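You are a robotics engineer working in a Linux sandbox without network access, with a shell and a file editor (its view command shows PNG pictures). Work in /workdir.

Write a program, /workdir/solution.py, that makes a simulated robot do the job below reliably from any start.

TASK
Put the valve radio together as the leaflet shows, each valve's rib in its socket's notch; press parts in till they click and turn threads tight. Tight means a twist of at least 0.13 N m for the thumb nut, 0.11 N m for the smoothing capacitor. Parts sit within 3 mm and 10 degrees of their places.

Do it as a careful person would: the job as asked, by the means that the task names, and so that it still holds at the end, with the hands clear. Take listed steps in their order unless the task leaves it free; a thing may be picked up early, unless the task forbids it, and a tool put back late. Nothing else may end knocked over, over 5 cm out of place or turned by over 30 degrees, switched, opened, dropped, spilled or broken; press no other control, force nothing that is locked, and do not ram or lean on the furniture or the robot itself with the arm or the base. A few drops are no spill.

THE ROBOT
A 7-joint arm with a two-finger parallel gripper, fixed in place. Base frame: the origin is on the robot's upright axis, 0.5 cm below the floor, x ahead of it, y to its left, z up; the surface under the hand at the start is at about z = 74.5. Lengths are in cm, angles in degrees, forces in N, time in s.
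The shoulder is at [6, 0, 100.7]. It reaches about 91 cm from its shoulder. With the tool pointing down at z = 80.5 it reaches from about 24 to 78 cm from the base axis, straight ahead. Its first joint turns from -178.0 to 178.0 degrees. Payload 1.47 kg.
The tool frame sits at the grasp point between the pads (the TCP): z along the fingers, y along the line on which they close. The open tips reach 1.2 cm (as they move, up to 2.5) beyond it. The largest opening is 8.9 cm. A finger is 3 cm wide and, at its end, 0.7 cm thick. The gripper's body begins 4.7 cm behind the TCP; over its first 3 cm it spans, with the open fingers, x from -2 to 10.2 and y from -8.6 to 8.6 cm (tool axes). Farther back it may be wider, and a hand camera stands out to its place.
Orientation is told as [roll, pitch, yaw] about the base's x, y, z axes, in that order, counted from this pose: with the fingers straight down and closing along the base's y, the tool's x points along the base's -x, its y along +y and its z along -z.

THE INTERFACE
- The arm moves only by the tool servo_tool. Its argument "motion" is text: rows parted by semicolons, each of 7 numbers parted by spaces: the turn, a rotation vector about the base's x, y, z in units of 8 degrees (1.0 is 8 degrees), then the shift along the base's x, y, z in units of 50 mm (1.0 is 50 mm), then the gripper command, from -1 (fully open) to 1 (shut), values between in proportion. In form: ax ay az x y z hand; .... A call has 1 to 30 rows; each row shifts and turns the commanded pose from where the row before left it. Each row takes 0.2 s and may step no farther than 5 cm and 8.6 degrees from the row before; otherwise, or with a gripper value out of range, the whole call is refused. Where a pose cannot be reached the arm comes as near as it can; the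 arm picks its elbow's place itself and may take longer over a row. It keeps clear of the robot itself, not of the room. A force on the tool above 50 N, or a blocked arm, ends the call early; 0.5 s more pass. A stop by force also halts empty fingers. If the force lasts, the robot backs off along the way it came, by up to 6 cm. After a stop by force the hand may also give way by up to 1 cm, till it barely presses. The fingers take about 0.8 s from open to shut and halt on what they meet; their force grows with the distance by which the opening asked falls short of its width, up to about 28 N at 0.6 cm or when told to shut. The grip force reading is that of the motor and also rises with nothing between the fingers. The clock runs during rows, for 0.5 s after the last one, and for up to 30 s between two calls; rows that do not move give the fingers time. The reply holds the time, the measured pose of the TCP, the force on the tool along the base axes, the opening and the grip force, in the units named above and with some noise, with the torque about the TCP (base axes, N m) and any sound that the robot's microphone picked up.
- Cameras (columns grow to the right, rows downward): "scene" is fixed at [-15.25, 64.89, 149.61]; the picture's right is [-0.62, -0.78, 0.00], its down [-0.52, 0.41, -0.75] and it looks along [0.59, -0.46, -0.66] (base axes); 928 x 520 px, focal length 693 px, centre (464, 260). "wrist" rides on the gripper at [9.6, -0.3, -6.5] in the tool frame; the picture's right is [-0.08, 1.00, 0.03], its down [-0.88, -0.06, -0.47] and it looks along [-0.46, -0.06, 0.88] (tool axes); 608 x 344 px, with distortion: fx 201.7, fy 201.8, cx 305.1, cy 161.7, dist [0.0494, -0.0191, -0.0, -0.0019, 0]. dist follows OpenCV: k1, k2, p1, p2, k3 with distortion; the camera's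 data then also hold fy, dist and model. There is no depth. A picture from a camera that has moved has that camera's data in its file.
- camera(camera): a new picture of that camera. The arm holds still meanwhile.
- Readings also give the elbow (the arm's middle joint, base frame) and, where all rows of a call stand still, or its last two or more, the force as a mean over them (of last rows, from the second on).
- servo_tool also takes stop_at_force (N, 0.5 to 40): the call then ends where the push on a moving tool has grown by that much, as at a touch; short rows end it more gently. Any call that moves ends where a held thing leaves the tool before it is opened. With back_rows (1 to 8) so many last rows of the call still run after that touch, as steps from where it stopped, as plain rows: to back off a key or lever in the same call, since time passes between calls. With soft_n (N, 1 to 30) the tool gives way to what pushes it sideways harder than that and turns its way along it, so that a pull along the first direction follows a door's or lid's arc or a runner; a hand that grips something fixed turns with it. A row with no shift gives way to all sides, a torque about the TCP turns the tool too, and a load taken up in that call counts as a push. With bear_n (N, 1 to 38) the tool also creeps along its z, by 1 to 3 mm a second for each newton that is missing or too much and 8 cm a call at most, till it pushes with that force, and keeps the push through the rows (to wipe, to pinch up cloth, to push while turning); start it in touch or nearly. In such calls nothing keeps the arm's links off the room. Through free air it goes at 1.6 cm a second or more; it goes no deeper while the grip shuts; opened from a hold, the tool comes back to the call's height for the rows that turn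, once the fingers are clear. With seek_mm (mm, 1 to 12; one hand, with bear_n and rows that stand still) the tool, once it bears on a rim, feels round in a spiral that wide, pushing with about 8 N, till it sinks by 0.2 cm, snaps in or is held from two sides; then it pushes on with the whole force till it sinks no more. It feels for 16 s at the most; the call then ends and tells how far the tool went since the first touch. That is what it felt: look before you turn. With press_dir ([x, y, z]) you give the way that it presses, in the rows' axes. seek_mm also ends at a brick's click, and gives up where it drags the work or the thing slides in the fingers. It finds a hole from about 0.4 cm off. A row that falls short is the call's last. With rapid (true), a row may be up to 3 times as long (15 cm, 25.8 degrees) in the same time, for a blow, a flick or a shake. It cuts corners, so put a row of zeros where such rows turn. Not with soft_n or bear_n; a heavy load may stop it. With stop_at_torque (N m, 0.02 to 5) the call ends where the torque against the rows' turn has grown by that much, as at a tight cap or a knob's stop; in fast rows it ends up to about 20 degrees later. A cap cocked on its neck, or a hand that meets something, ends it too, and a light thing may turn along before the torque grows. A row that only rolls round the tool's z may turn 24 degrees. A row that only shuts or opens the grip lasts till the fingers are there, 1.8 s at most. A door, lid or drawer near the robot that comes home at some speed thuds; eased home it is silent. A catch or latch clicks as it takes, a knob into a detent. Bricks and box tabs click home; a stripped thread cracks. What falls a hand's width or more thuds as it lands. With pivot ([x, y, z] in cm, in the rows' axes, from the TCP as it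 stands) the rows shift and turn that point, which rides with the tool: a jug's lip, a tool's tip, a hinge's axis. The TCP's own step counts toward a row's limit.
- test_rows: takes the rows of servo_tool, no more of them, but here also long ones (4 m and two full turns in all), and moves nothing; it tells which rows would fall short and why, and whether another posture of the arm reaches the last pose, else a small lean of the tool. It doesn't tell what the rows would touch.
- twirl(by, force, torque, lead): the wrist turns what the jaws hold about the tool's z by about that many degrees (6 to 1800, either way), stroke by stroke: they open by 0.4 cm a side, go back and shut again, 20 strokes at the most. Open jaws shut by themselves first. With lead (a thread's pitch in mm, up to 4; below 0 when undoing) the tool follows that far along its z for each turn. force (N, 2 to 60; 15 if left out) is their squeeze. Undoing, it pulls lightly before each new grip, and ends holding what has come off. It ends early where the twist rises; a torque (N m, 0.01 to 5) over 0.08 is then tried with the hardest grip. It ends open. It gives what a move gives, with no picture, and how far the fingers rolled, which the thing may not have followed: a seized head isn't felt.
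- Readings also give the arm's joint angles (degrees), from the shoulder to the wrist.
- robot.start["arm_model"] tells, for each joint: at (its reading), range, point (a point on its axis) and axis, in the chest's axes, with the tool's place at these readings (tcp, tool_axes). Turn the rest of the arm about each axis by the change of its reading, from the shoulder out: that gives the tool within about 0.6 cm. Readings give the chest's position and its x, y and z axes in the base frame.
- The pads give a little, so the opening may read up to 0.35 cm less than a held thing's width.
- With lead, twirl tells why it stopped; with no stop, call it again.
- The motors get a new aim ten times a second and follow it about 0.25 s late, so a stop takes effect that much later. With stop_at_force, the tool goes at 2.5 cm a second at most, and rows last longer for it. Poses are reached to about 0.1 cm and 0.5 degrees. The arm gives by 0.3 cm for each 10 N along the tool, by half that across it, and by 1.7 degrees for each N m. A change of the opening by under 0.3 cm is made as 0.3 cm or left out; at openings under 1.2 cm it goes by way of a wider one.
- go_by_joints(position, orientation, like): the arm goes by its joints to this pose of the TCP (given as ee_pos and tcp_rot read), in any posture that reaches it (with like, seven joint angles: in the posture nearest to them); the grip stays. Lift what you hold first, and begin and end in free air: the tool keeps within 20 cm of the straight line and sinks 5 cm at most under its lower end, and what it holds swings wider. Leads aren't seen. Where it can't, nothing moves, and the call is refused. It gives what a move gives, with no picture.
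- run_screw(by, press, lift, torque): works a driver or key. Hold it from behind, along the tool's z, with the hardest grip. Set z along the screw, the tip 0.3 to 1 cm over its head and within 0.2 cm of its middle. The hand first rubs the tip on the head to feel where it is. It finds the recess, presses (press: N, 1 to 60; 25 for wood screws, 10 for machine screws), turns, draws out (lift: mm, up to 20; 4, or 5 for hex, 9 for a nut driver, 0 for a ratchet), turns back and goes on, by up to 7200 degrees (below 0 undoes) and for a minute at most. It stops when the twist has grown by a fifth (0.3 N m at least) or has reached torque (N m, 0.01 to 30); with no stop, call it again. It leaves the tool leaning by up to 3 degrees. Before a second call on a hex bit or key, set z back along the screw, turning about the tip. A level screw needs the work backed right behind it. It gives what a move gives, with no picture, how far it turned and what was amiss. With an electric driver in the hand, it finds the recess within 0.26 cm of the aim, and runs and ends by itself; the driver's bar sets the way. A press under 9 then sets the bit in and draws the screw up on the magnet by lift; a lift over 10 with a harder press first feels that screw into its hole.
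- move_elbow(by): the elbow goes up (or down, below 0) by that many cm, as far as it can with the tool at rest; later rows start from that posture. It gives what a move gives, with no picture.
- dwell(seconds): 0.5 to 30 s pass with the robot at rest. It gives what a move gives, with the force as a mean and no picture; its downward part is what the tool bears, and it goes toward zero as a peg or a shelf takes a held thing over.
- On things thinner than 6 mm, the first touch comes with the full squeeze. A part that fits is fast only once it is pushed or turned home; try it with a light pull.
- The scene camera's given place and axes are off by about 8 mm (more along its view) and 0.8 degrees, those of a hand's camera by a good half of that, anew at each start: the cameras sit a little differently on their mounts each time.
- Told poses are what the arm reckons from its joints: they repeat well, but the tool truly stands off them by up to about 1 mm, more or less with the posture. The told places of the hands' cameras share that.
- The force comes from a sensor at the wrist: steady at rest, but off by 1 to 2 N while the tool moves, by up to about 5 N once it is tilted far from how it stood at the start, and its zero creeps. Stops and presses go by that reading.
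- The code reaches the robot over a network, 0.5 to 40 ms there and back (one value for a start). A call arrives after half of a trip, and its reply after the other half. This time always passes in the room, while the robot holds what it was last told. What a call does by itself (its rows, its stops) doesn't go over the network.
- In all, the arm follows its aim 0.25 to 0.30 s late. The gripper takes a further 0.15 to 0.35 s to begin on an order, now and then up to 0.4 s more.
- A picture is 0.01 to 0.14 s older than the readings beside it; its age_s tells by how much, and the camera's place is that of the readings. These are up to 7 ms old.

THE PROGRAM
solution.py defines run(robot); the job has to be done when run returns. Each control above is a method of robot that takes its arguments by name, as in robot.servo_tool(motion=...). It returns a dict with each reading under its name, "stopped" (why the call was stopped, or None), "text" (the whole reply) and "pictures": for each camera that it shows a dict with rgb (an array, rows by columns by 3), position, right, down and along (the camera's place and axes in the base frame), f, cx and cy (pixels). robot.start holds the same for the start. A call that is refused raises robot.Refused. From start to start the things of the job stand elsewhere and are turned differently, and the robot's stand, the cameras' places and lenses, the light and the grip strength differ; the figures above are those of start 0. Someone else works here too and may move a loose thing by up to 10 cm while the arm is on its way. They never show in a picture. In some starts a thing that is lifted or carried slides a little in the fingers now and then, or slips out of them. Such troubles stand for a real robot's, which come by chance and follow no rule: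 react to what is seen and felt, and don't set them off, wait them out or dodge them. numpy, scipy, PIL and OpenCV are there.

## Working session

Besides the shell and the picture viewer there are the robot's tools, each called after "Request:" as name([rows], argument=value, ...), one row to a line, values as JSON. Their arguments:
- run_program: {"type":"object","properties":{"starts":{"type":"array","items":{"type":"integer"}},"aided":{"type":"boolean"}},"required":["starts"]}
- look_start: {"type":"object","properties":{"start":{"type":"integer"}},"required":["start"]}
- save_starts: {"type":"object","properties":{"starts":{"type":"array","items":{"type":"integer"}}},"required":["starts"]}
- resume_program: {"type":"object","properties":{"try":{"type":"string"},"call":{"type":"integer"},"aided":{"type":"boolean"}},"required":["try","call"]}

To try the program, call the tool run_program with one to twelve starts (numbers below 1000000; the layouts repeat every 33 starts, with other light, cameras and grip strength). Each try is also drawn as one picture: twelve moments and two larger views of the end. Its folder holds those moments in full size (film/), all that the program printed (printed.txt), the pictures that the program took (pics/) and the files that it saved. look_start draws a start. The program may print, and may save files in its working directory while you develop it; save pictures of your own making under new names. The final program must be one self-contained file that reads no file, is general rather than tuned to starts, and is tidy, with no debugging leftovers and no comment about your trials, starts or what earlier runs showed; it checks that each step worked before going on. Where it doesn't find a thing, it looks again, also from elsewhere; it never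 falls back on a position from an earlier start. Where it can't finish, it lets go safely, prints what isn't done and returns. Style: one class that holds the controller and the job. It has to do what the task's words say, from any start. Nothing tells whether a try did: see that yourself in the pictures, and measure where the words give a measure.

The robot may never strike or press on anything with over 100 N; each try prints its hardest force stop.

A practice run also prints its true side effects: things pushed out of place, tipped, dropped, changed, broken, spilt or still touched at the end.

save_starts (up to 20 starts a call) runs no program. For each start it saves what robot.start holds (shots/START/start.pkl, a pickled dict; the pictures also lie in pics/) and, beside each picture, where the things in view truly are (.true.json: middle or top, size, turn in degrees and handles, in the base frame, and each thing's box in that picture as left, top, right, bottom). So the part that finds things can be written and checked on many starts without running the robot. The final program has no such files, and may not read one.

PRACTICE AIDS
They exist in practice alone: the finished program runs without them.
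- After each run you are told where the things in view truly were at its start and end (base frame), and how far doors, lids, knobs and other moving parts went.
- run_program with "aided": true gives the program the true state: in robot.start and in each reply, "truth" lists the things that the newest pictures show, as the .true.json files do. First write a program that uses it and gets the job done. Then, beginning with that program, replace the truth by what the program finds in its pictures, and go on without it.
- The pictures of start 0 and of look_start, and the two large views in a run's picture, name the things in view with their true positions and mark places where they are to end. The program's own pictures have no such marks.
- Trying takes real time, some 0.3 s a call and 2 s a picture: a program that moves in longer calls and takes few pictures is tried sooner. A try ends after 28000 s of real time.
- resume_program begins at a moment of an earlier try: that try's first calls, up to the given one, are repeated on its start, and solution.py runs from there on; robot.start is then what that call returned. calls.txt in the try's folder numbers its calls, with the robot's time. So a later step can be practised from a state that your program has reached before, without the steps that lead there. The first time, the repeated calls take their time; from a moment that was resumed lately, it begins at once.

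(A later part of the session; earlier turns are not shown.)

Request:
run_program(starts=[1038,1039,1040,1041,1042,1043,1044,1045,1046,1047])

```text
start 1038: the program ran to its end; ended at 1923 s after 1052 calls; force stops 0; side effects: none; picture: runs/049_start1038/film.png
truly, at the start (base frame, cm): radio chassis middle [44.4, 21.3, 78.7], turned -76.0 degrees; round shield middle [54.8, 49.8, 77.3], turned 3.0 degrees; round shield middle [33.8, 58.5, 77.3], turned -174.0 degrees; dial plate middle [48.5, -13.7, 75.5], turned 18.0 degrees; grey radio valve middle [56.6, 42.0, 75.4], turned 8.0 degrees; grey radio valve middle [59.9, 33.7, 75.3], turned 2.0 degrees; red radio valve middle [39.9, 52.5, 75.5], turned 123.0 degrees; gold radio valve middle [30.2, 42.9, 75.7], turned 175.0 degrees; clear radio valve middle [45.9, 46.0, 75.8], turned 89.0 degrees; square coil can middle [27.5, 68.0, 75.6], turned -77.0 degrees; cream knob middle [43.7, -3.7, 75.0], turned -59.0 degrees; thumb nut middle [61.4, 56.9, 74.7], turned -60.0 degrees; square coil can middle [27.8, 57.3, 75.6], turned 87.0 degrees; cream knob middle [37.5, 44.4, 75.0], turned 117.0 degrees; thumb nut middle [35.1, -3.5, 74.7], turned -102.0 degrees; smoothing capacitor middle [59.3, 23.6, 75.5], turned -88.0 degrees
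truly, at the end (base frame, cm): radio chassis middle [44.4, 21.3, 78.7], turned -76.0 degrees; round shield middle [47.2, 36.6, 81.2], turned -13.0 degrees; round shield middle [48.8, 30.6, 81.2], turned 132.0 degrees; dial plate middle [37.7, 23.6, 81.5], turned -76.0 degrees; red radio valve middle [50.3, 24.6, 81.3], turned -76.0 degrees; gold radio valve middle [51.9, 18.6, 81.7], turned -76.0 degrees; clear radio valve middle [47.6, 8.7, 82.2], turned -73.0 degrees; square coil can middle [43.6, 26.1, 81.0], turned 104.0 degrees; cream knob middle [35.9, 29.9, 82.9], turned -55.0 degrees; thumb nut middle [40.4, 12.6, 82.4], turned -152.0 degrees; square coil can middle [42.1, 32.1, 81.0], turned 105.0 degrees; cream knob middle [39.2, 17.1, 82.9], turned 59.0 degrees; thumb nut middle [34.8, 34.4, 82.4], turned -34.0 degrees; smoothing capacitor middle [45.2, 20.1, 81.4], turned -100.0 degrees; voltage link middle [46.5, 14.8, 79.7], turned 104.0 degrees; cartridge fuse middle [41.4, 6.9, 79.3], turned -76.0 degrees

start 1039: the program ran to its end; ended at 2001 s after 1068 calls; force stops 0; side effects: none; picture: runs/049_start1039/film.png
truly, at the start (base frame, cm): radio chassis middle [42.9, 3.3, 78.0], turned -102.0 degrees; round shield middle [64.1, 25.9, 76.6], turned -100.0 degrees; round shield middle [38.3, 49.6, 76.6], turned 32.0 degrees; dial plate middle [47.2, -41.7, 74.8], turned -13.0 degrees; grey radio valve middle [60.0, 13.6, 74.6], turned -147.0 degrees; grey radio valve middle [76.7, 16.3, 74.6], turned -91.0 degrees; red radio valve middle [45.6, 28.0, 74.7], turned -18.0 degrees; gold radio valve middle [29.6, 6.2, 74.9], turned -10.0 degrees; clear radio valve middle [54.8, 26.3, 75.0], turned 6.0 degrees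; square coil can middle [51.1, 37.4, 74.8], turned -19.0 degrees; cream knob middle [27.3, -14.2, 74.3], turned 74.0 degrees; thumb nut middle [58.5, 34.1, 73.9], turned 29.0 degrees; square coil can middle [63.5, 42.5, 74.8], turned -6.0 degrees; cream knob middle [54.6, -9.6, 74.3], turned -146.0 degrees; thumb nut middle [42.8, 34.5, 73.9], turned 176.0 degrees; smoothing capacitor middle [52.7, -21.6, 74.7], turned -114.0 degrees
truly, at the end (base frame, cm): radio chassis middle [42.9, 3.3, 78.0], turned -102.0 degrees; round shield middle [52.3, 15.8, 80.5], turned -123.0 degrees; round shield middle [51.0, 9.8, 80.5], turned -31.0 degrees; dial plate middle [37.7, 8.5, 80.8], turned -102.0 degrees; red radio valve middle [49.7, 3.6, 80.6], turned -102.0 degrees; gold radio valve middle [48.4, -2.5, 81.0], turned -100.0 degrees; clear radio valve middle [40.1, -9.5, 81.5], turned -101.0 degrees; square coil can middle [45.7, 14.1, 80.3], turned -13.0 degrees; cream knob middle [39.1, 14.9, 82.2], turned 113.0 degrees; thumb nut middle [35.4, -2.7, 81.7], turned -54.0 degrees; square coil can middle [44.4, 8.0, 80.3], turned -12.0 degrees; cream knob middle [36.3, 1.9, 82.2], turned 132.0 degrees; smoothing capacitor middle [43.0, 1.8, 80.7], turned 63.0 degrees; voltage link middle [41.9, -3.5, 79.0], turned -102.0 degrees; cartridge fuse middle [33.8, -8.3, 78.5], turned -102.0 degrees; parts block middle [35.2, -25.3, 74.6], turned -122.0 degrees

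start 1040: the program ran to its end; ended at 2246 s after 1231 calls; force stops 0; side effects: none; picture: runs/049_start1040/film.png
truly, at the start (base frame, cm): radio chassis middle [33.1, 33.1, 77.7], turned -55.0 degrees; round shield middle [4.1, 69.5, 76.4], turned -154.0 degrees; round shield middle [0.8, 57.4, 76.4], turned 144.0 degrees; dial plate middle [58.3, 8.4, 74.6], turned 36.0 degrees; grey radio valve middle [27.1, 63.2, 74.3], turned -131.0 degrees; grey radio valve middle [35.9, 64.1, 74.3], turned -116.0 degrees; red radio valve middle [17.1, 57.8, 74.5], turned -105.0 degrees; gold radio valve middle [41.5, 50.4, 74.7], turned -177.0 degrees; clear radio valve middle [35.6, 76.6, 74.8], turned 100.0 degrees; square coil can middle [16.4, 71.1, 74.6], turned 114.0 degrees; cream knob middle [9.2, 46.3, 74.1], turned 55.0 degrees; thumb nut middle [50.6, 39.8, 73.7], turned 100.0 degrees; square coil can middle [16.6, 49.8, 74.6], turned 127.0 degrees; cream knob middle [11.6, 55.5, 74.1], turned 100.0 degrees; thumb nut middle [54.0, -4.5, 73.7], turned -174.0 degrees; smoothing capacitor middle [64.7, 27.8, 74.5], turned 121.0 degrees
truly, at the end (base frame, cm): radio chassis middle [33.1, 33.1, 77.7], turned -55.0 degrees; round shield middle [34.0, 43.5, 80.3], turned 171.0 degrees; round shield middle [30.5, 48.6, 80.3], turned 150.0 degrees; dial plate middle [26.0, 33.0, 80.6], turned -55.0 degrees; grey radio valve middle [33.9, 43.4, 79.9], turned -56.0 degrees; grey radio valve middle [30.4, 48.5, 79.9], turned -54.0 degrees; red radio valve middle [37.6, 38.3, 80.4], turned -55.0 degrees; gold radio valve middle [41.1, 33.2, 80.8], turned -55.0 degrees; clear radio valve middle [40.6, 22.4, 81.3], turned -57.0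 degrees; square coil can middle [30.7, 37.4, 80.0], turned 34.0 degrees; cream knob middle [22.2, 38.3, 82.0], turned 41.0 degrees; thumb nut middle [32.4, 23.6, 81.4], turned -112.0 degrees; square coil can middle [27.2, 42.5, 80.0], turned 35.0 degrees; cream knob middle [29.7, 27.5, 82.0], turned 105.0 degrees; thumb nut middle [19.5, 42.2, 81.4], turned 137.0 degrees; smoothing capacitor middle [34.3, 32.3, 80.4], turned 18.0 degrees
Trying again, as a move was stopped: stopped in row 28: the held thing left the tool; the commanded pose is now the measured one.
Trying again, as the fingers met something beside the plug.
Trying again, as the fingers met something beside the plug.
Trying again, as the fingers met something beside the plug.
Trying again, as the fingers met something beside the plug.

start 1041: the program ran to its end; ended at 1967 s after 1044 calls; force stops 0; side effects: none; picture: runs/049_start1041/film.png
truly, at the start (base frame, cm): radio chassis middle [47.8, -11.1, 79.3], turned -85.0 degrees; round shield middle [37.6, 16.0, 77.9], turned -142.0 degrees; round shield middle [71.5, 1.2, 77.9], turned 19.0 degrees; dial plate middle [48.8, -48.3, 76.2], turned 11.0 degrees; grey radio valve middle [72.5, 22.9, 76.0], turned -105.0 degrees; grey radio valve middle [62.6, 16.2, 75.9], turned 180.0 degrees; red radio valve middle [39.5, 32.4, 76.1], turned -79.0 degrees; gold radio valve middle [68.2, -7.9, 76.3], turned -42.0 degrees; clear radio valve middle [51.2, 28.4, 76.4], turned 11.0 degrees; square coil can middle [37.9, 26.2, 76.2], turned 110.0 degrees; cream knob middle [45.4, 16.0, 75.6], turned -139.0 degrees; thumb nut middle [60.4, -15.3, 75.3], turned -65.0 degrees; square coil can middle [56.8, 15.0, 76.2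], turned 74.0 degrees; cream knob middle [49.4, 19.4, 75.6], turned -171.0 degrees; thumb nut middle [68.8, -35.5, 75.3], turned 30.0 degrees; smoothing capacitor middle [66.1, -26.2, 76.1], turned -119.0 degrees
truly, at the end (base frame, cm): radio chassis middle [47.8, -11.1, 79.3], turned -85.0 degrees; round shield middle [53.5, -2.6, 81.8], turned -147.0 degrees; round shield middle [53.0, 3.6, 81.8], turned 54.0 degrees; dial plate middle [41.4, -7.8, 82.1], turned -85.0 degrees; red radio valve middle [54.1, -8.8, 81.9], turned -84.0 degrees; gold radio valve middle [54.7, -14.9, 82.3], turned -83.0 degrees; clear radio valve middle [48.9, -24.0, 82.8], turned -85.0 degrees; square coil can middle [47.8, -6.2, 81.6], turned 95.0 degrees; cream knob middle [40.8, -1.2, 83.5], turned 176.0 degrees; thumb nut middle [42.4, -18.9, 82.9], turned -160.0 degrees; square coil can middle [47.2, -0.1, 81.6], turned 95.0 degrees; cream knob middle [42.0, -14.3, 83.5], turned 144.0 degrees; thumb nut middle [40.4, 3.4, 82.9], turned 155.0 degrees; smoothing capacitor middle [48.4, -12.4, 81.9], turned -3.0 degrees; voltage link middle [48.8, -17.8, 80.3], turned -85.0 degrees; cartridge fuse middle [42.6, -24.7, 79.9], turned -85.0 degrees

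start 1042: the program ran to its end; ended at 2051 s after 1133 calls; force stops 0; side effects: none; picture: runs/049_start1042/film.png
truly, at the start (base frame, cm): radio chassis middle [40.7, 14.8, 78.4], turned -87.0 degrees; round shield middle [26.6, 60.1, 77.0], turned 164.0 degrees; round shield middle [54.9, 33.2, 77.0], turned -133.0 degrees; dial plate middle [45.9, -26.6, 75.0], turned -179.0 degrees; grey radio valve middle [23.3, 42.3, 74.9], turned -91.0 degrees; grey radio valve middle [35.1, 53.0, 74.9], turned -78.0 degrees; red radio valve middle [43.2, 46.5, 75.0], turned 2.0 degrees; gold radio valve middle [51.4, 47.9, 75.2], turned 129.0 degrees; clear radio valve middle [33.1, 43.6, 75.3], turned 57.0 degrees; square coil can middle [47.0, 57.4, 75.1], turned -57.0 degrees; cream knob middle [26.9, 18.5, 74.5], turned 168.0 degrees; thumb nut middle [27.0, 3.7, 74.2], turned -137.0 degrees; square coil can middle [24.9, 28.8, 75.1], turned -68.0 degrees; cream knob middle [57.5, 60.0, 74.5], turned 93.0 degrees; thumb nut middle [27.5, -1.2, 74.2], turned 118.0 degrees; smoothing capacitor middle [58.3, 7.4, 75.0], turned -58.0 degrees
truly, at the end (base frame, cm): radio chassis middle [40.7, 14.8, 78.4], turned -87.0 degrees; round shield middle [47.3, 23.5, 81.1], turned 156.0 degrees; round shield middle [47.0, 30.0, 81.1], turned -139.0 degrees; dial plate middle [34.1, 18.7, 81.4], turned -88.0 degrees; grey radio valve middle [46.9, 30.1, 80.7], turned -90.0 degrees; grey radio valve middle [47.2, 23.5, 80.7], turned -90.0 degrees; red radio valve middle [47.6, 16.9, 81.2], turned -89.0 degrees; gold radio valve middle [47.9, 10.4, 81.6], turned -89.0 degrees; clear radio valve middle [41.3, 1.0, 82.1], turned -87.0 degrees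; square coil can middle [41.0, 19.9, 80.9], turned 3.0 degrees; cream knob middle [33.8, 25.6, 82.9], turned -58.0 degrees; thumb nut middle [34.7, 6.7, 82.3], turned 129.0 degrees; square coil can middle [40.7, 26.5, 80.9], turned 4.0 degrees; cream knob middle [34.4, 11.6, 82.9], turned 68.0 degrees; thumb nut middle [33.6, 30.5, 82.3], turned 132.0 degrees; smoothing capacitor middle [41.3, 13.4, 81.3], turned 42.0 degrees
Trying again, as a move was stopped: stopped in row 23: the held thing left the tool; the commanded pose is now the measured one.

start 1043: the program ran to its end; ended at 2102 s after 1163 calls; force stops 0; side effects: none; picture: runs/049_start1043/film.png
truly, at the start (base frame, cm): radio chassis middle [36.8, -19.2, 78.7], turned -92.0 degrees; round shield middle [40.4, 20.8, 77.3], turned -121.0 degrees; round shield middle [57.1, 0.4, 77.3], turned 46.0 degrees; dial plate middle [35.4, -60.9, 75.5], turned -26.0 degrees; grey radio valve middle [27.8, 28.9, 75.2], turned 62.0 degrees; grey radio valve middle [23.3, 6.9, 75.2], turned 55.0 degrees; red radio valve middle [51.3, 8.5, 75.3], turned -7.0 degrees; gold radio valve middle [55.3, -10.1, 75.6], turned -85.0 degrees; clear radio valve middle [59.7, 20.0, 75.7], turned 166.0 degrees; square coil can middle [41.2, 8.6, 75.4], turned -46.0 degrees; cream knob middle [33.5, 5.8, 74.9], turned -72.0 degrees; thumb nut middle [22.7, -26.2, 74.5], turned 23.0 degrees; square coil can middle [51.4, 19.7, 75.4], turned -79.0 degrees; cream knob middle [27.7, 16.4, 74.9], turned 36.0 degrees; thumb nut middle [24.5, -47.9, 74.5], turned -108.0 degrees; smoothing capacitor middle [52.7, -23.5, 75.3], turned 145.0 degrees
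truly, at the end (base frame, cm): radio chassis middle [36.8, -19.2, 78.7], turned -92.0 degrees; round shield middle [43.9, -11.2, 81.3], turned -173.0 degrees; round shield middle [44.2, -4.7, 81.3], turned 54.0 degrees; dial plate middle [30.7, -14.9, 81.7], turned -92.0 degrees; red radio valve middle [43.7, -17.6, 81.4], turned -92.0 degrees; gold radio valve middle [43.5, -24.1, 81.8], turned -94.0 degrees; clear radio valve middle [36.3, -32.8, 82.3], turned -96.0 degrees; square coil can middle [37.7, -7.7, 81.1], turned -92.0 degrees; cream knob middle [30.9, -8.0, 83.1], turned 175.0 degrees; thumb nut middle [30.2, -26.7, 82.5], turned -60.0 degrees; square coil can middle [37.5, -14.2, 81.1], turned -92.0 degrees; cream knob middle [30.4, -21.8, 83.1], turned 4.0 degrees; thumb nut middle [31.1, -3.2, 82.5], turned 177.0 degrees; smoothing capacitor middle [37.2, -20.6, 81.5], turned 164.0 degrees; voltage link middle [37.0, -26.3, 79.8], turned 88.0 degrees; cartridge fuse middle [29.6, -32.7, 79.3], turned 88.0 degrees
Trying again, as a move was stopped: stopped in row 4: the held thing left the tool; the commanded pose is now the measured one.
Trying again, as a move was stopped: stopped in row 9: the held thing left the tool; the commanded pose is now the measured one.

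start 1044: the program ran to its end; ended at 1999 s after 1093 calls; force stops 0; side effects: none; picture: runs/049_start1044/film.png
truly, at the start (base frame, cm): radio chassis middle [41.9, -3.9, 79.6], turned -98.0 degrees; round shield middle [46.4, 39.1, 78.2], turned -42.0 degrees; round shield middle [74.4, 28.3, 78.2], turned -55.0 degrees; dial plate middle [44.1, -42.3, 76.4], turned 5.0 degrees; grey radio valve middle [58.4, -11.3, 76.2], turned -39.0 degrees; grey radio valve middle [27.3, 7.9, 76.1], turned 43.0 degrees; red radio valve middle [60.6, 15.9, 76.3], turned -9.0 degrees; gold radio valve middle [59.6, 27.4, 76.5], turned 108.0 degrees; clear radio valve middle [50.0, 18.0, 76.6], turned -49.0 degrees; square coil can middle [40.2, 31.4, 76.4], turned 174.0 degrees; cream knob middle [27.3, -27.4, 75.8], turned 29.0 degrees; thumb nut middle [55.1, 39.4, 75.5], turned 165.0 degrees; square coil can middle [34.8, 36.8, 76.4], turned 8.0 degrees; cream knob middle [39.2, 42.4, 75.8], turned -110.0 degrees; thumb nut middle [39.8, -50.0, 75.5], turned 39.0 degrees; smoothing capacitor middle [53.5, -27.9, 76.3], turned 135.0 degrees
truly, at the end (base frame, cm): radio chassis middle [41.9, -3.9, 79.6], turned -98.0 degrees; round shield middle [50.7, 10.0, 82.3], turned -100.0 degrees; round shield middle [49.9, 3.5, 82.3], turned -132.0 degrees; dial plate middle [36.3, 1.0, 82.6], turned -98.0 degrees; red radio valve middle [49.0, -3.0, 82.4], turned -99.0 degrees; gold radio valve middle [48.1, -9.5, 82.8], turned -96.0 degrees; clear radio valve middle [40.0, -17.4, 83.3], turned -98.0 degrees; square coil can middle [44.0, 7.5, 82.1], turned -98.0 degrees; cream knob middle [37.1, 7.9, 84.1], turned 112.0 degrees; thumb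 nut middle [34.6, -10.7, 83.5], turned 37.0 degrees; square coil can middle [43.1, 1.1, 82.1], turned -8.0 degrees; cream knob middle [35.2, -5.9, 84.1], turned 152.0 degrees; thumb nut middle [37.8, 12.7, 83.5], turned 77.0 degrees; smoothing capacitor middle [42.2, -5.4, 82.5], turned -61.0 degrees; voltage link middle [41.4, -11.0, 80.7], turned 82.0 degrees; cartridge fuse middle [33.3, -16.7, 80.2], turned -98.0 degrees

start 1045: the program ran to its end; ended at 1868 s after 1025 calls; force stops 0; side effects: none; picture: runs/049_start1045/film.png
truly, at the start (base frame, cm): radio chassis middle [35.9, 4.7, 77.8], turned -86.0 degrees; round shield middle [57.9, 36.7, 76.3], turned 146.0 degrees; round shield middle [34.2, 44.7, 76.3], turned -14.0 degrees; dial plate middle [47.0, -33.0, 74.4], turned -6.0 degrees; grey radio valve middle [47.9, 45.9, 74.3], turned 16.0 degrees; grey radio valve middle [31.0, 53.0, 74.3], turned -179.0 degrees; red radio valve middle [63.7, 22.3, 74.4], turned -83.0 degrees; gold radio valve middle [52.8, 17.4, 74.6], turned -119.0 degrees; clear radio valve middle [41.5, 47.4, 74.7], turned 21.0 degrees; square coil can middle [25.9, 39.0, 74.5], turned -111.0 degrees; cream knob middle [58.4, -0.2, 74.0], turned -83.0 degrees; thumb nut middle [59.5, -21.4, 73.6], turned 66.0 degrees; square coil can middle [51.0, 34.5, 74.5], turned 96.0 degrees; cream knob middle [28.9, 29.0, 74.0], turned 101.0 degrees; thumb nut middle [36.3, -45.6, 73.6], turned -145.0 degrees; smoothing capacitor middle [51.2, -6.4, 74.4], turned 107.0 degrees
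truly, at the end (base frame, cm): radio chassis middle [35.9, 4.7, 77.8], turned -86.0 degrees; round shield middle [41.5, 19.8, 80.4], turned 160.0 degrees; round shield middle [42.1, 13.4, 80.4], turned -39.0 degrees; dial plate middle [29.4, 8.2, 80.7], turned -86.0 degrees; red radio valve middle [42.6, 7.0, 80.5], turned -84.0 degrees; gold radio valve middle [43.1, 0.6, 80.9], turned -86.0 degrees; clear radio valve middle [36.9, -8.8, 81.4], turned -85.0 degrees; square coil can middle [36.0, 9.8, 80.2], turned 94.0 degrees; cream knob middle [28.8, 15.1, 82.2], turned -89.0 degrees; thumb nut middle [30.2, -3.5, 81.6], turned -100.0 degrees; square coil can middle [35.5, 16.2, 80.2], turned 4.0 degrees; cream knob middle [29.8, 1.4, 82.2], turned -26.0 degrees; thumb nut middle [28.4, 19.9, 81.6], turned 158.0 degrees; smoothing capacitor middle [36.5, 3.3, 80.5], turned -96.0 degrees; voltage link middle [36.9, -2.3, 78.8], turned 95.0 degrees; cartridge fuse middle [30.2, -9.5, 78.4], turned -86.0 degrees

start 1046: the program ran to its end; ended at 1918 s after 1016 calls; force stops 0; side effects: none; picture: runs/049_start1046/film.png
truly, at the start (base frame, cm): radio chassis middle [41.0, 30.6, 78.0], turned -59.0 degrees; round shield middle [28.1, 58.6, 76.7], turned 56.0 degrees; round shield middle [17.5, 71.3, 76.7], turned 71.0 degrees; dial plate middle [66.8, 2.5, 75.1], turned 20.0 degrees; grey radio valve middle [17.3, 52.8, 74.8], turned 161.0 degrees; grey radio valve middle [53.3, 51.2, 74.8], turned 37.0 degrees; red radio valve middle [43.3, 61.4, 74.9], turned -55.0 degrees; gold radio valve middle [52.9, 39.9, 75.0], turned -122.0 degrees; clear radio valve middle [37.6, 68.6, 75.2], turned -108.0 degrees; square coil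 can middle [10.6, 56.9, 75.0], turned -52.0 degrees; cream knob middle [21.6, 76.0, 74.5], turned -159.0 degrees; thumb nut middle [54.0, -5.8, 74.1], turned -124.0 degrees; square coil can middle [49.2, 46.0, 75.0], turned 114.0 degrees; cream knob middle [31.2, 48.9, 74.5], turned 107.0 degrees; thumb nut middle [51.1, -2.5, 74.1], turned -71.0 degrees; smoothing capacitor middle [58.2, 9.7, 77.4], turned 47.0 degrees
truly, at the end (base frame, cm): radio chassis middle [41.0, 30.6, 78.0], turned -59.0 degrees; round shield middle [39.5, 45.7, 80.4], turned 36.0 degrees; round shield middle [42.5, 40.4, 80.4], turned 33.0 degrees; dial plate middle [34.1, 30.8, 80.8], turned -60.0 degrees; grey radio valve middle [42.5, 40.5, 80.1], turned -60.0 degrees; red radio valve middle [45.6, 35.3, 80.6], turned -61.0 degrees; gold radio valve middle [48.7, 30.1, 80.9], turned -63.0 degrees; clear radio valve middle [47.4, 19.7, 81.4], turned -59.0 degrees; square coil can middle [39.0, 34.9, 80.2], turned -60.0 degrees; cream knob middle [37.3, 25.3, 82.1], turned 60.0 degrees; thumb nut middle [28.5, 40.3, 81.6], turned -108.0 degrees; square coil can middle [35.9, 40.1, 80.2], turned 31.0 degrees; cream knob middle [30.8, 36.4, 82.1], turned -33.0 degrees; thumb nut middle [39.6, 21.5, 81.6], turned -80.0 degrees; smoothing capacitor middle [42.1, 29.7, 80.6], turned -131.0 degrees; voltage link middle [44.7, 25.2, 79.0], turned -60.0 degrees

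start 1047: the program ran to its end; ended at 1995 s after 1085 calls; force stops 0; side effects: none; picture: runs/049_start1047/film.png
truly, at the start (base frame, cm): radio chassis middle [33.4, 32.8, 79.0], turned -37.0 degrees; round shield middle [18.4, 49.4, 77.6], turned 2.0 degrees; round shield middle [-5.6, 58.8, 77.6], turned -57.0 degrees; dial plate middle [58.7, 4.4, 75.8], turned -136.0 degrees; grey radio valve middle [45.2, 43.6, 75.7], turned -103.0 degrees; grey radio valve middle [5.2, 54.0, 75.6], turned 130.0 degrees; red radio valve middle [0.5, 46.9, 75.8], turned -157.0 degrees; gold radio valve middle [25.4, 58.7, 76.0], turned 15.0 degrees; clear radio valve middle [23.8, 71.5, 76.1], turned -127.0 degrees; square coil can middle [16.3, 65.0, 75.9], turned -144.0 degrees; cream knob middle [13.1, 41.7, 75.3], turned -62.0 degrees; thumb nut middle [22.4, 21.8, 75.0], turned 85.0 degrees; square coil can middle [12.5, 57.5, 75.9], turned 52.0 degrees; cream knob middle [6.8, 68.0, 75.3], turned -80.0 degrees; thumb nut middle [70.6, 8.6, 75.0], turned -155.0 degrees; smoothing capacitor middle [51.6, 36.0, 75.8], turned 172.0 degrees
truly, at the end (base frame, cm): radio chassis middle [33.4, 32.8, 79.0], turned -37.0 degrees; round shield middle [26.2, 46.6, 81.5], turned 5.0 degrees; round shield middle [31.2, 42.8, 81.5], turned -94.0 degrees; dial plate middle [26.7, 30.3, 81.9], turned -38.0 degrees; red radio valve middle [36.1, 39.1, 81.6], turned -41.0 degrees; gold radio valve middle [41.0, 35.3, 82.0], turned -36.0 degrees; clear radio valve middle [43.8, 24.8, 82.5], turned -41.0 degrees; square coil can middle [29.9, 36.1, 81.3], turned -38.0 degrees; cream knob middle [21.4, 34.4, 83.2], turned 140.0 degrees; thumb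 nut middle [35.6, 23.5, 82.7], turned -97.0 degrees; square coil can middle [24.9, 39.9, 81.3], turned 53.0 degrees; cream knob middle [31.9, 26.3, 83.2], turned -119.0 degrees; thumb nut middle [17.7, 37.2, 82.7], turned 85.0 degrees; smoothing capacitor middle [34.8, 32.3, 81.7], turned 98.0 degrees; voltage link middle [39.1, 29.0, 80.0], turned 144.0 degrees; cartridge fuse middle [40.0, 19.7, 79.6], turned -37.0 degrees
Trying again, as the gold has been moved.
```

```bash
cd /workdir && ls runs | tail -12 && ls runs/049_start1040 runs/049_start1040/film && ls -la solution.py && wc -l solution.py
```

```text
048_start1036
048_start1037
049_start1038
049_start1039
049_start1040
049_start1041
049_start1042
049_start1043
049_start1044
049_start1045
049_start1046
049_start1047
runs/049_start1040:
calls.txt
film
film.png
pics
printed.txt
solution.py

runs/049_start1040/film:
00_0s.png
01_58s.png
02_141s.png
03_207s.png
04_325s.png
05_504s.png
06_774s.png
07_1009s.png
08_1263s.png
09_1479s.png
10_1819s.png
11_2246s.png
-rw-r--r-- 1 agent agent 113682 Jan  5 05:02 solution.py
2209 solution.py
```

View /workdir/runs/049_start1040/film.png

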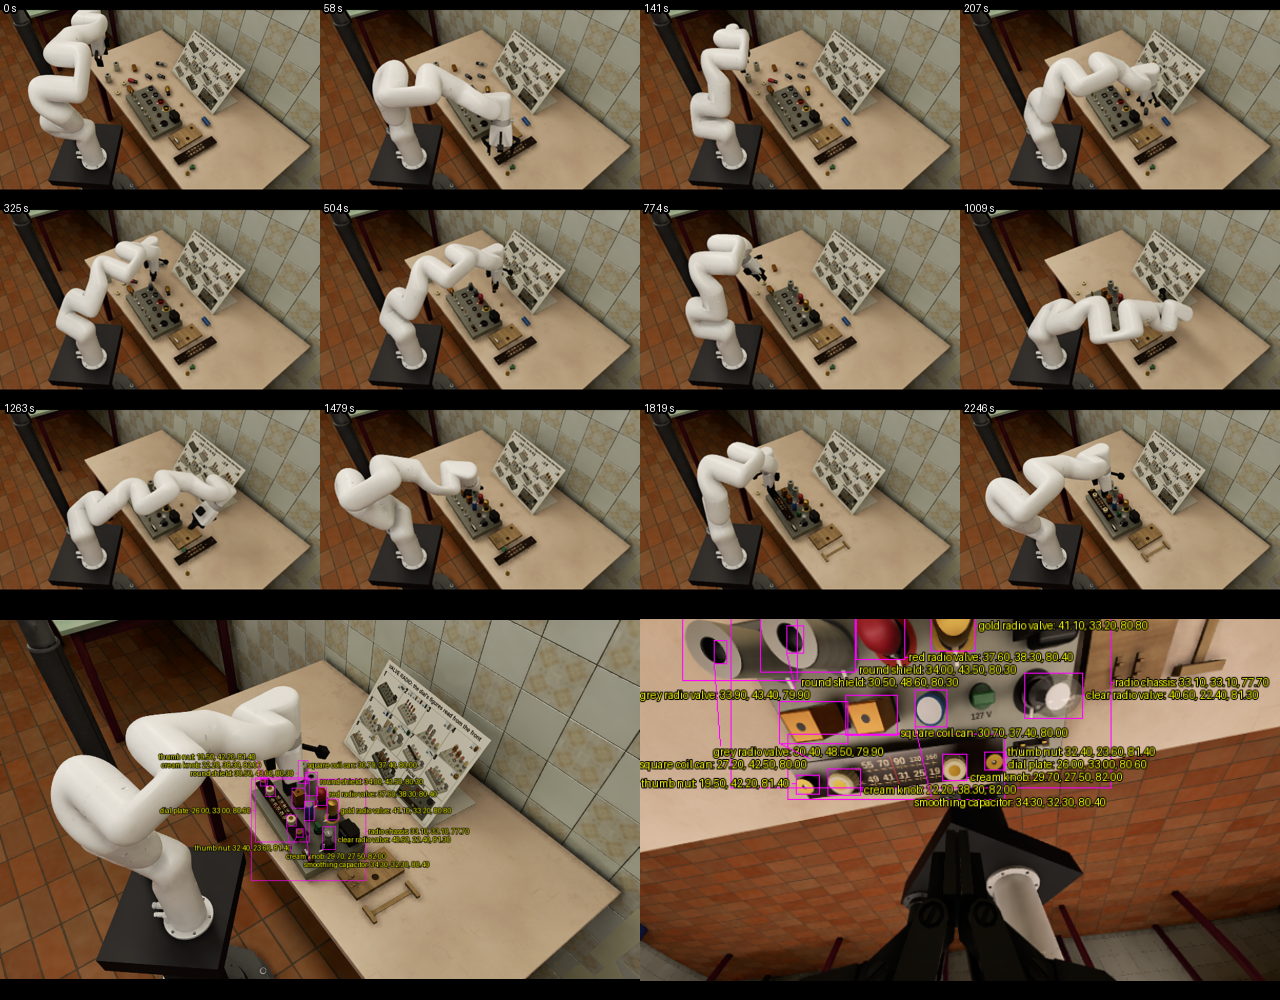

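View /workdir/runs/049_start1042/film.png

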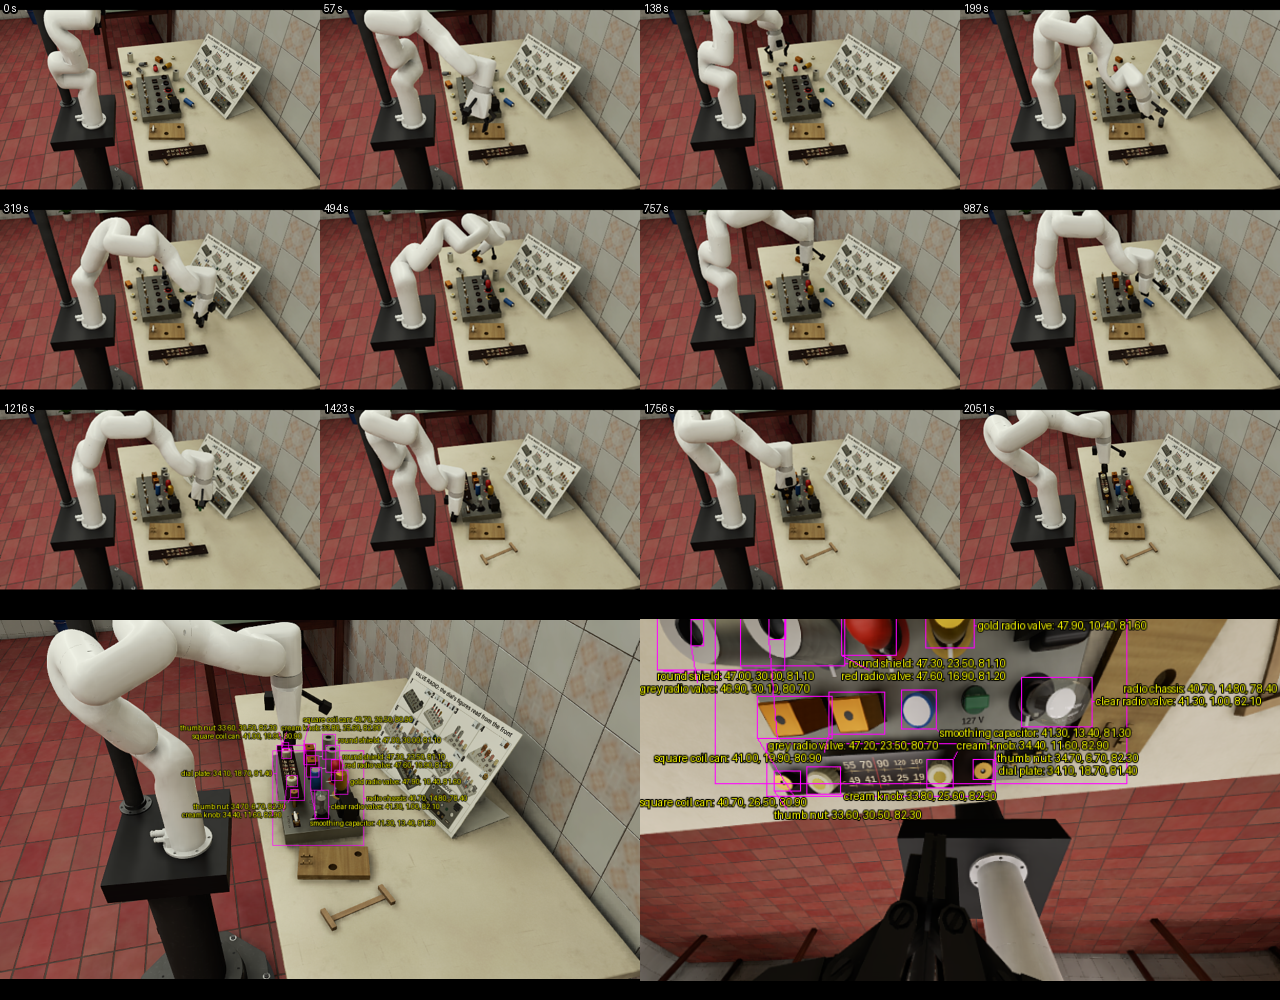

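```bash
cd /workdir && for s in 1038 1039 1040 1041 1042 1043 1044 1045 1046 1047; do cmp solution.py runs/049_start$s/solution.py && echo "$s same"; echo "--- $s"; cat runs/049_start$s/printed.txt | tail -30; done; python3 - <<'E'
from PIL import Image
import glob
for s in (1039,1040,1042,1046):
    f=sorted(glob.glob(f'runs/049_start{s}/film/*.png'))[-1]
    print(f, Image.open(f).size, sorted(glob.glob(f'runs/049_start{s}/pics/*.png'))[-3:])
E
```

```text
1038 same
--- 1038
1039 same
--- 1039
1040 same
--- 1040
Trying again, as a move was stopped: stopped in row 28: the held thing left the tool; the commanded pose is now the measured one.
Trying again, as the fingers met something beside the plug.
Trying again, as the fingers met something beside the plug.
Trying again, as the fingers met something beside the plug.
Trying again, as the fingers met something beside the plug.
1041 same
--- 1041
1042 same
--- 1042
Trying again, as a move was stopped: stopped in row 23: the held thing left the tool; the commanded pose is now the measured one.
1043 same
--- 1043
Trying again, as a move was stopped: stopped in row 4: the held thing left the tool; the commanded pose is now the measured one.
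Trying again, as a move was stopped: stopped in row 9: the held thing left the tool; the commanded pose is now the measured one.
1044 same
--- 1044
1045 same
--- 1045
1046 same
--- 1046
1047 same
--- 1047
Trying again, as the gold has been moved.
runs/049_start1039/film/11_2001s.png (640, 400) ['runs/049_start1039/pics/945_wrist.png', 'runs/049_start1039/pics/992_wrist.png', 'runs/049_start1039/pics/996_wrist.png']
runs/049_start1040/film/11_2246s.png (640, 400) ['runs/049_start1040/pics/990_wrist.png', 'runs/049_start1040/pics/993_wrist.png', 'runs/049_start1040/pics/998_wrist.png']
runs/049_start1042/film/11_2051s.png (640, 400) ['runs/049_start1042/pics/937_wrist.png', 'runs/049_start1042/pics/941_wrist.png', 'runs/049_start1042/pics/948_wrist.png']
runs/049_start1046/film/11_1918s.png (640, 400) ['runs/049_start1046/pics/929_wrist.png', 'runs/049_start1046/pics/992_wrist.png', 'runs/049_start1046/pics/995_wrist.png']
```

View /workdir/runs/049_start1046/film.png

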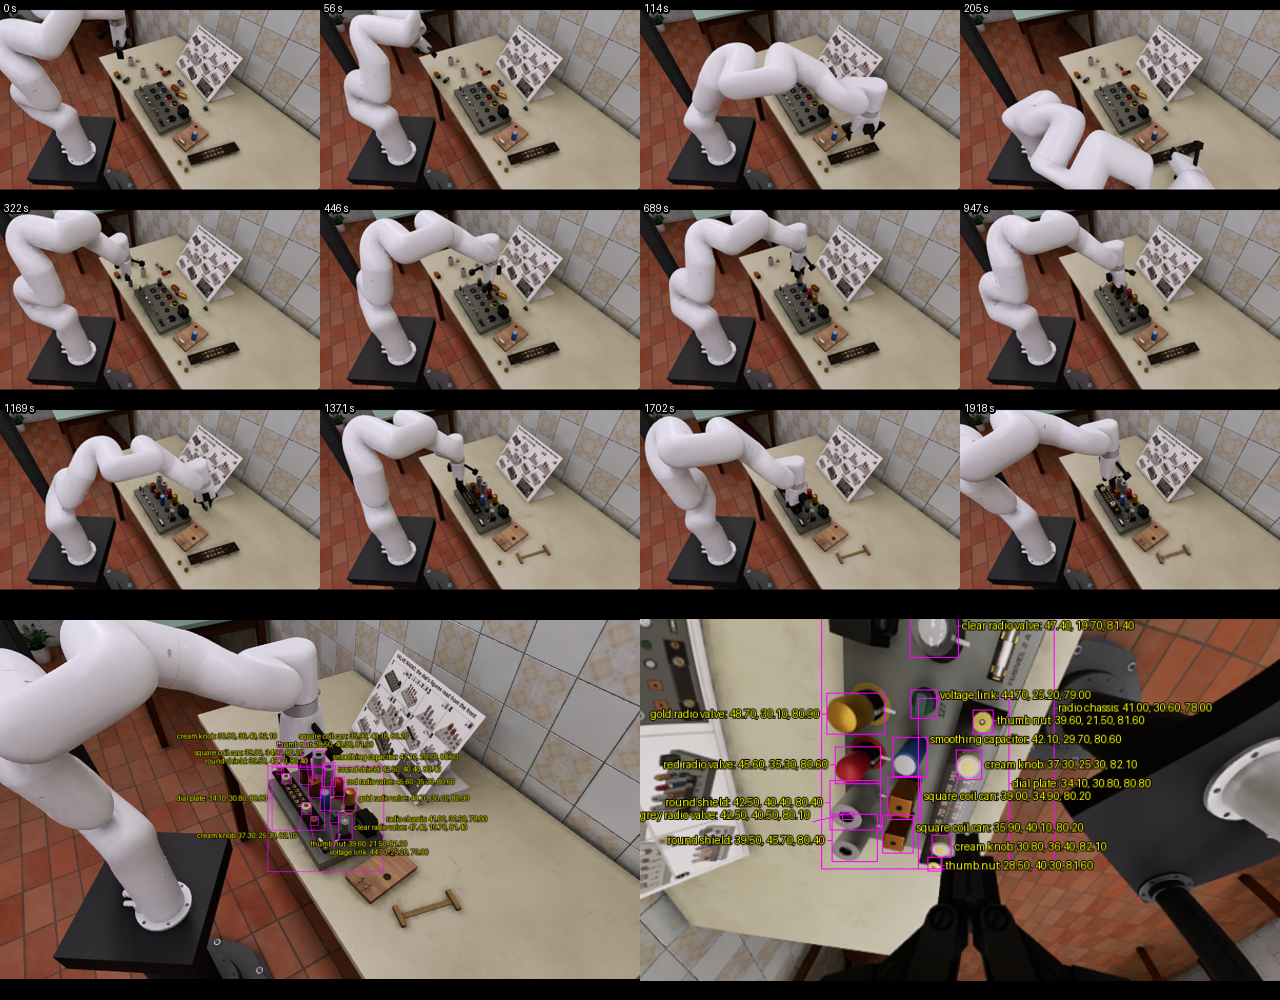

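View /workdir/runs/049_start1039/film.png

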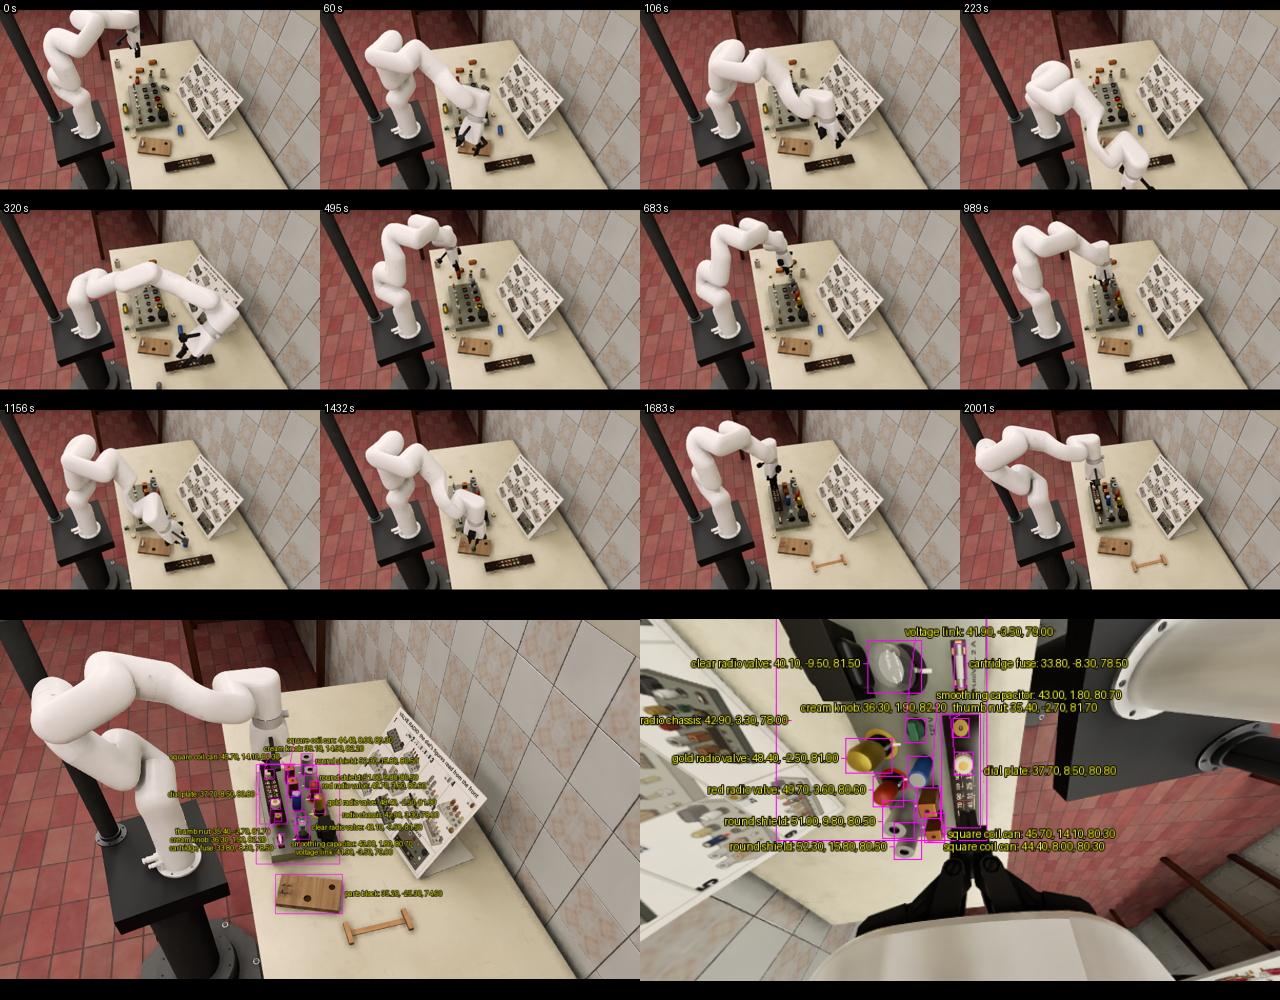

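```bash
cd /workdir && python3 - <<'E'
from PIL import Image, ImageDraw
import glob,os
W,H=608,344
for s in (1039,1040,1042):
    fs=sorted(glob.glob(f'runs/049_start{s}/pics/*_wrist.png'),key=lambda p:int(os.path.basename(p).split('_')[0]))[-12:]
    im=Image.new('RGB',(W*3,H*4))
    for i,f in enumerate(fs):
        p=Image.open(f).convert('RGB'); ImageDraw.Draw(p).text((4,330),f'{s} '+os.path.basename(f),fill=(255,255,0))
        im.paste(p,((i%3)*W,(i//3)*H))
    im.save(f'/tmp/last_{s}.png')
E
for s in 1038 1039 1040 1041 1042 1043 1044 1045 1046 1047; do echo "$s clicks: $(grep -ci click runs/049_start$s/calls.txt) thud: $(grep -ci thud runs/049_start$s/calls.txt) crack: $(grep -ci crack runs/049_start$s/calls.txt) lines: $(wc -l < runs/049_start$s/calls.txt)"; done; tail -5 runs/049_start1040/calls.txt | cut -c1-300
```

```text
1038 clicks: 0 thud: 0 crack: 0 lines: 1052
1039 clicks: 0 thud: 0 crack: 0 lines: 1068
1040 clicks: 0 thud: 0 crack: 0 lines: 1231
1041 clicks: 0 thud: 0 crack: 0 lines: 1044
1042 clicks: 0 thud: 0 crack: 0 lines: 1133
1043 clicks: 0 thud: 0 crack: 0 lines: 1163
1044 clicks: 0 thud: 0 crack: 0 lines: 1093
1045 clicks: 0 thud: 0 crack: 0 lines: 1025
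1046 clicks: 0 thud: 0 crack: 0 lines: 1016
1047 clicks: 0 thud: 0 crack: 0 lines: 1085
1227 2240.8 s servo_tool
1228 2241.9 s servo_tool
1229 2243.1 s servo_tool
1230 2244.4 s servo_tool
1231 2245.9 s servo_tool
```

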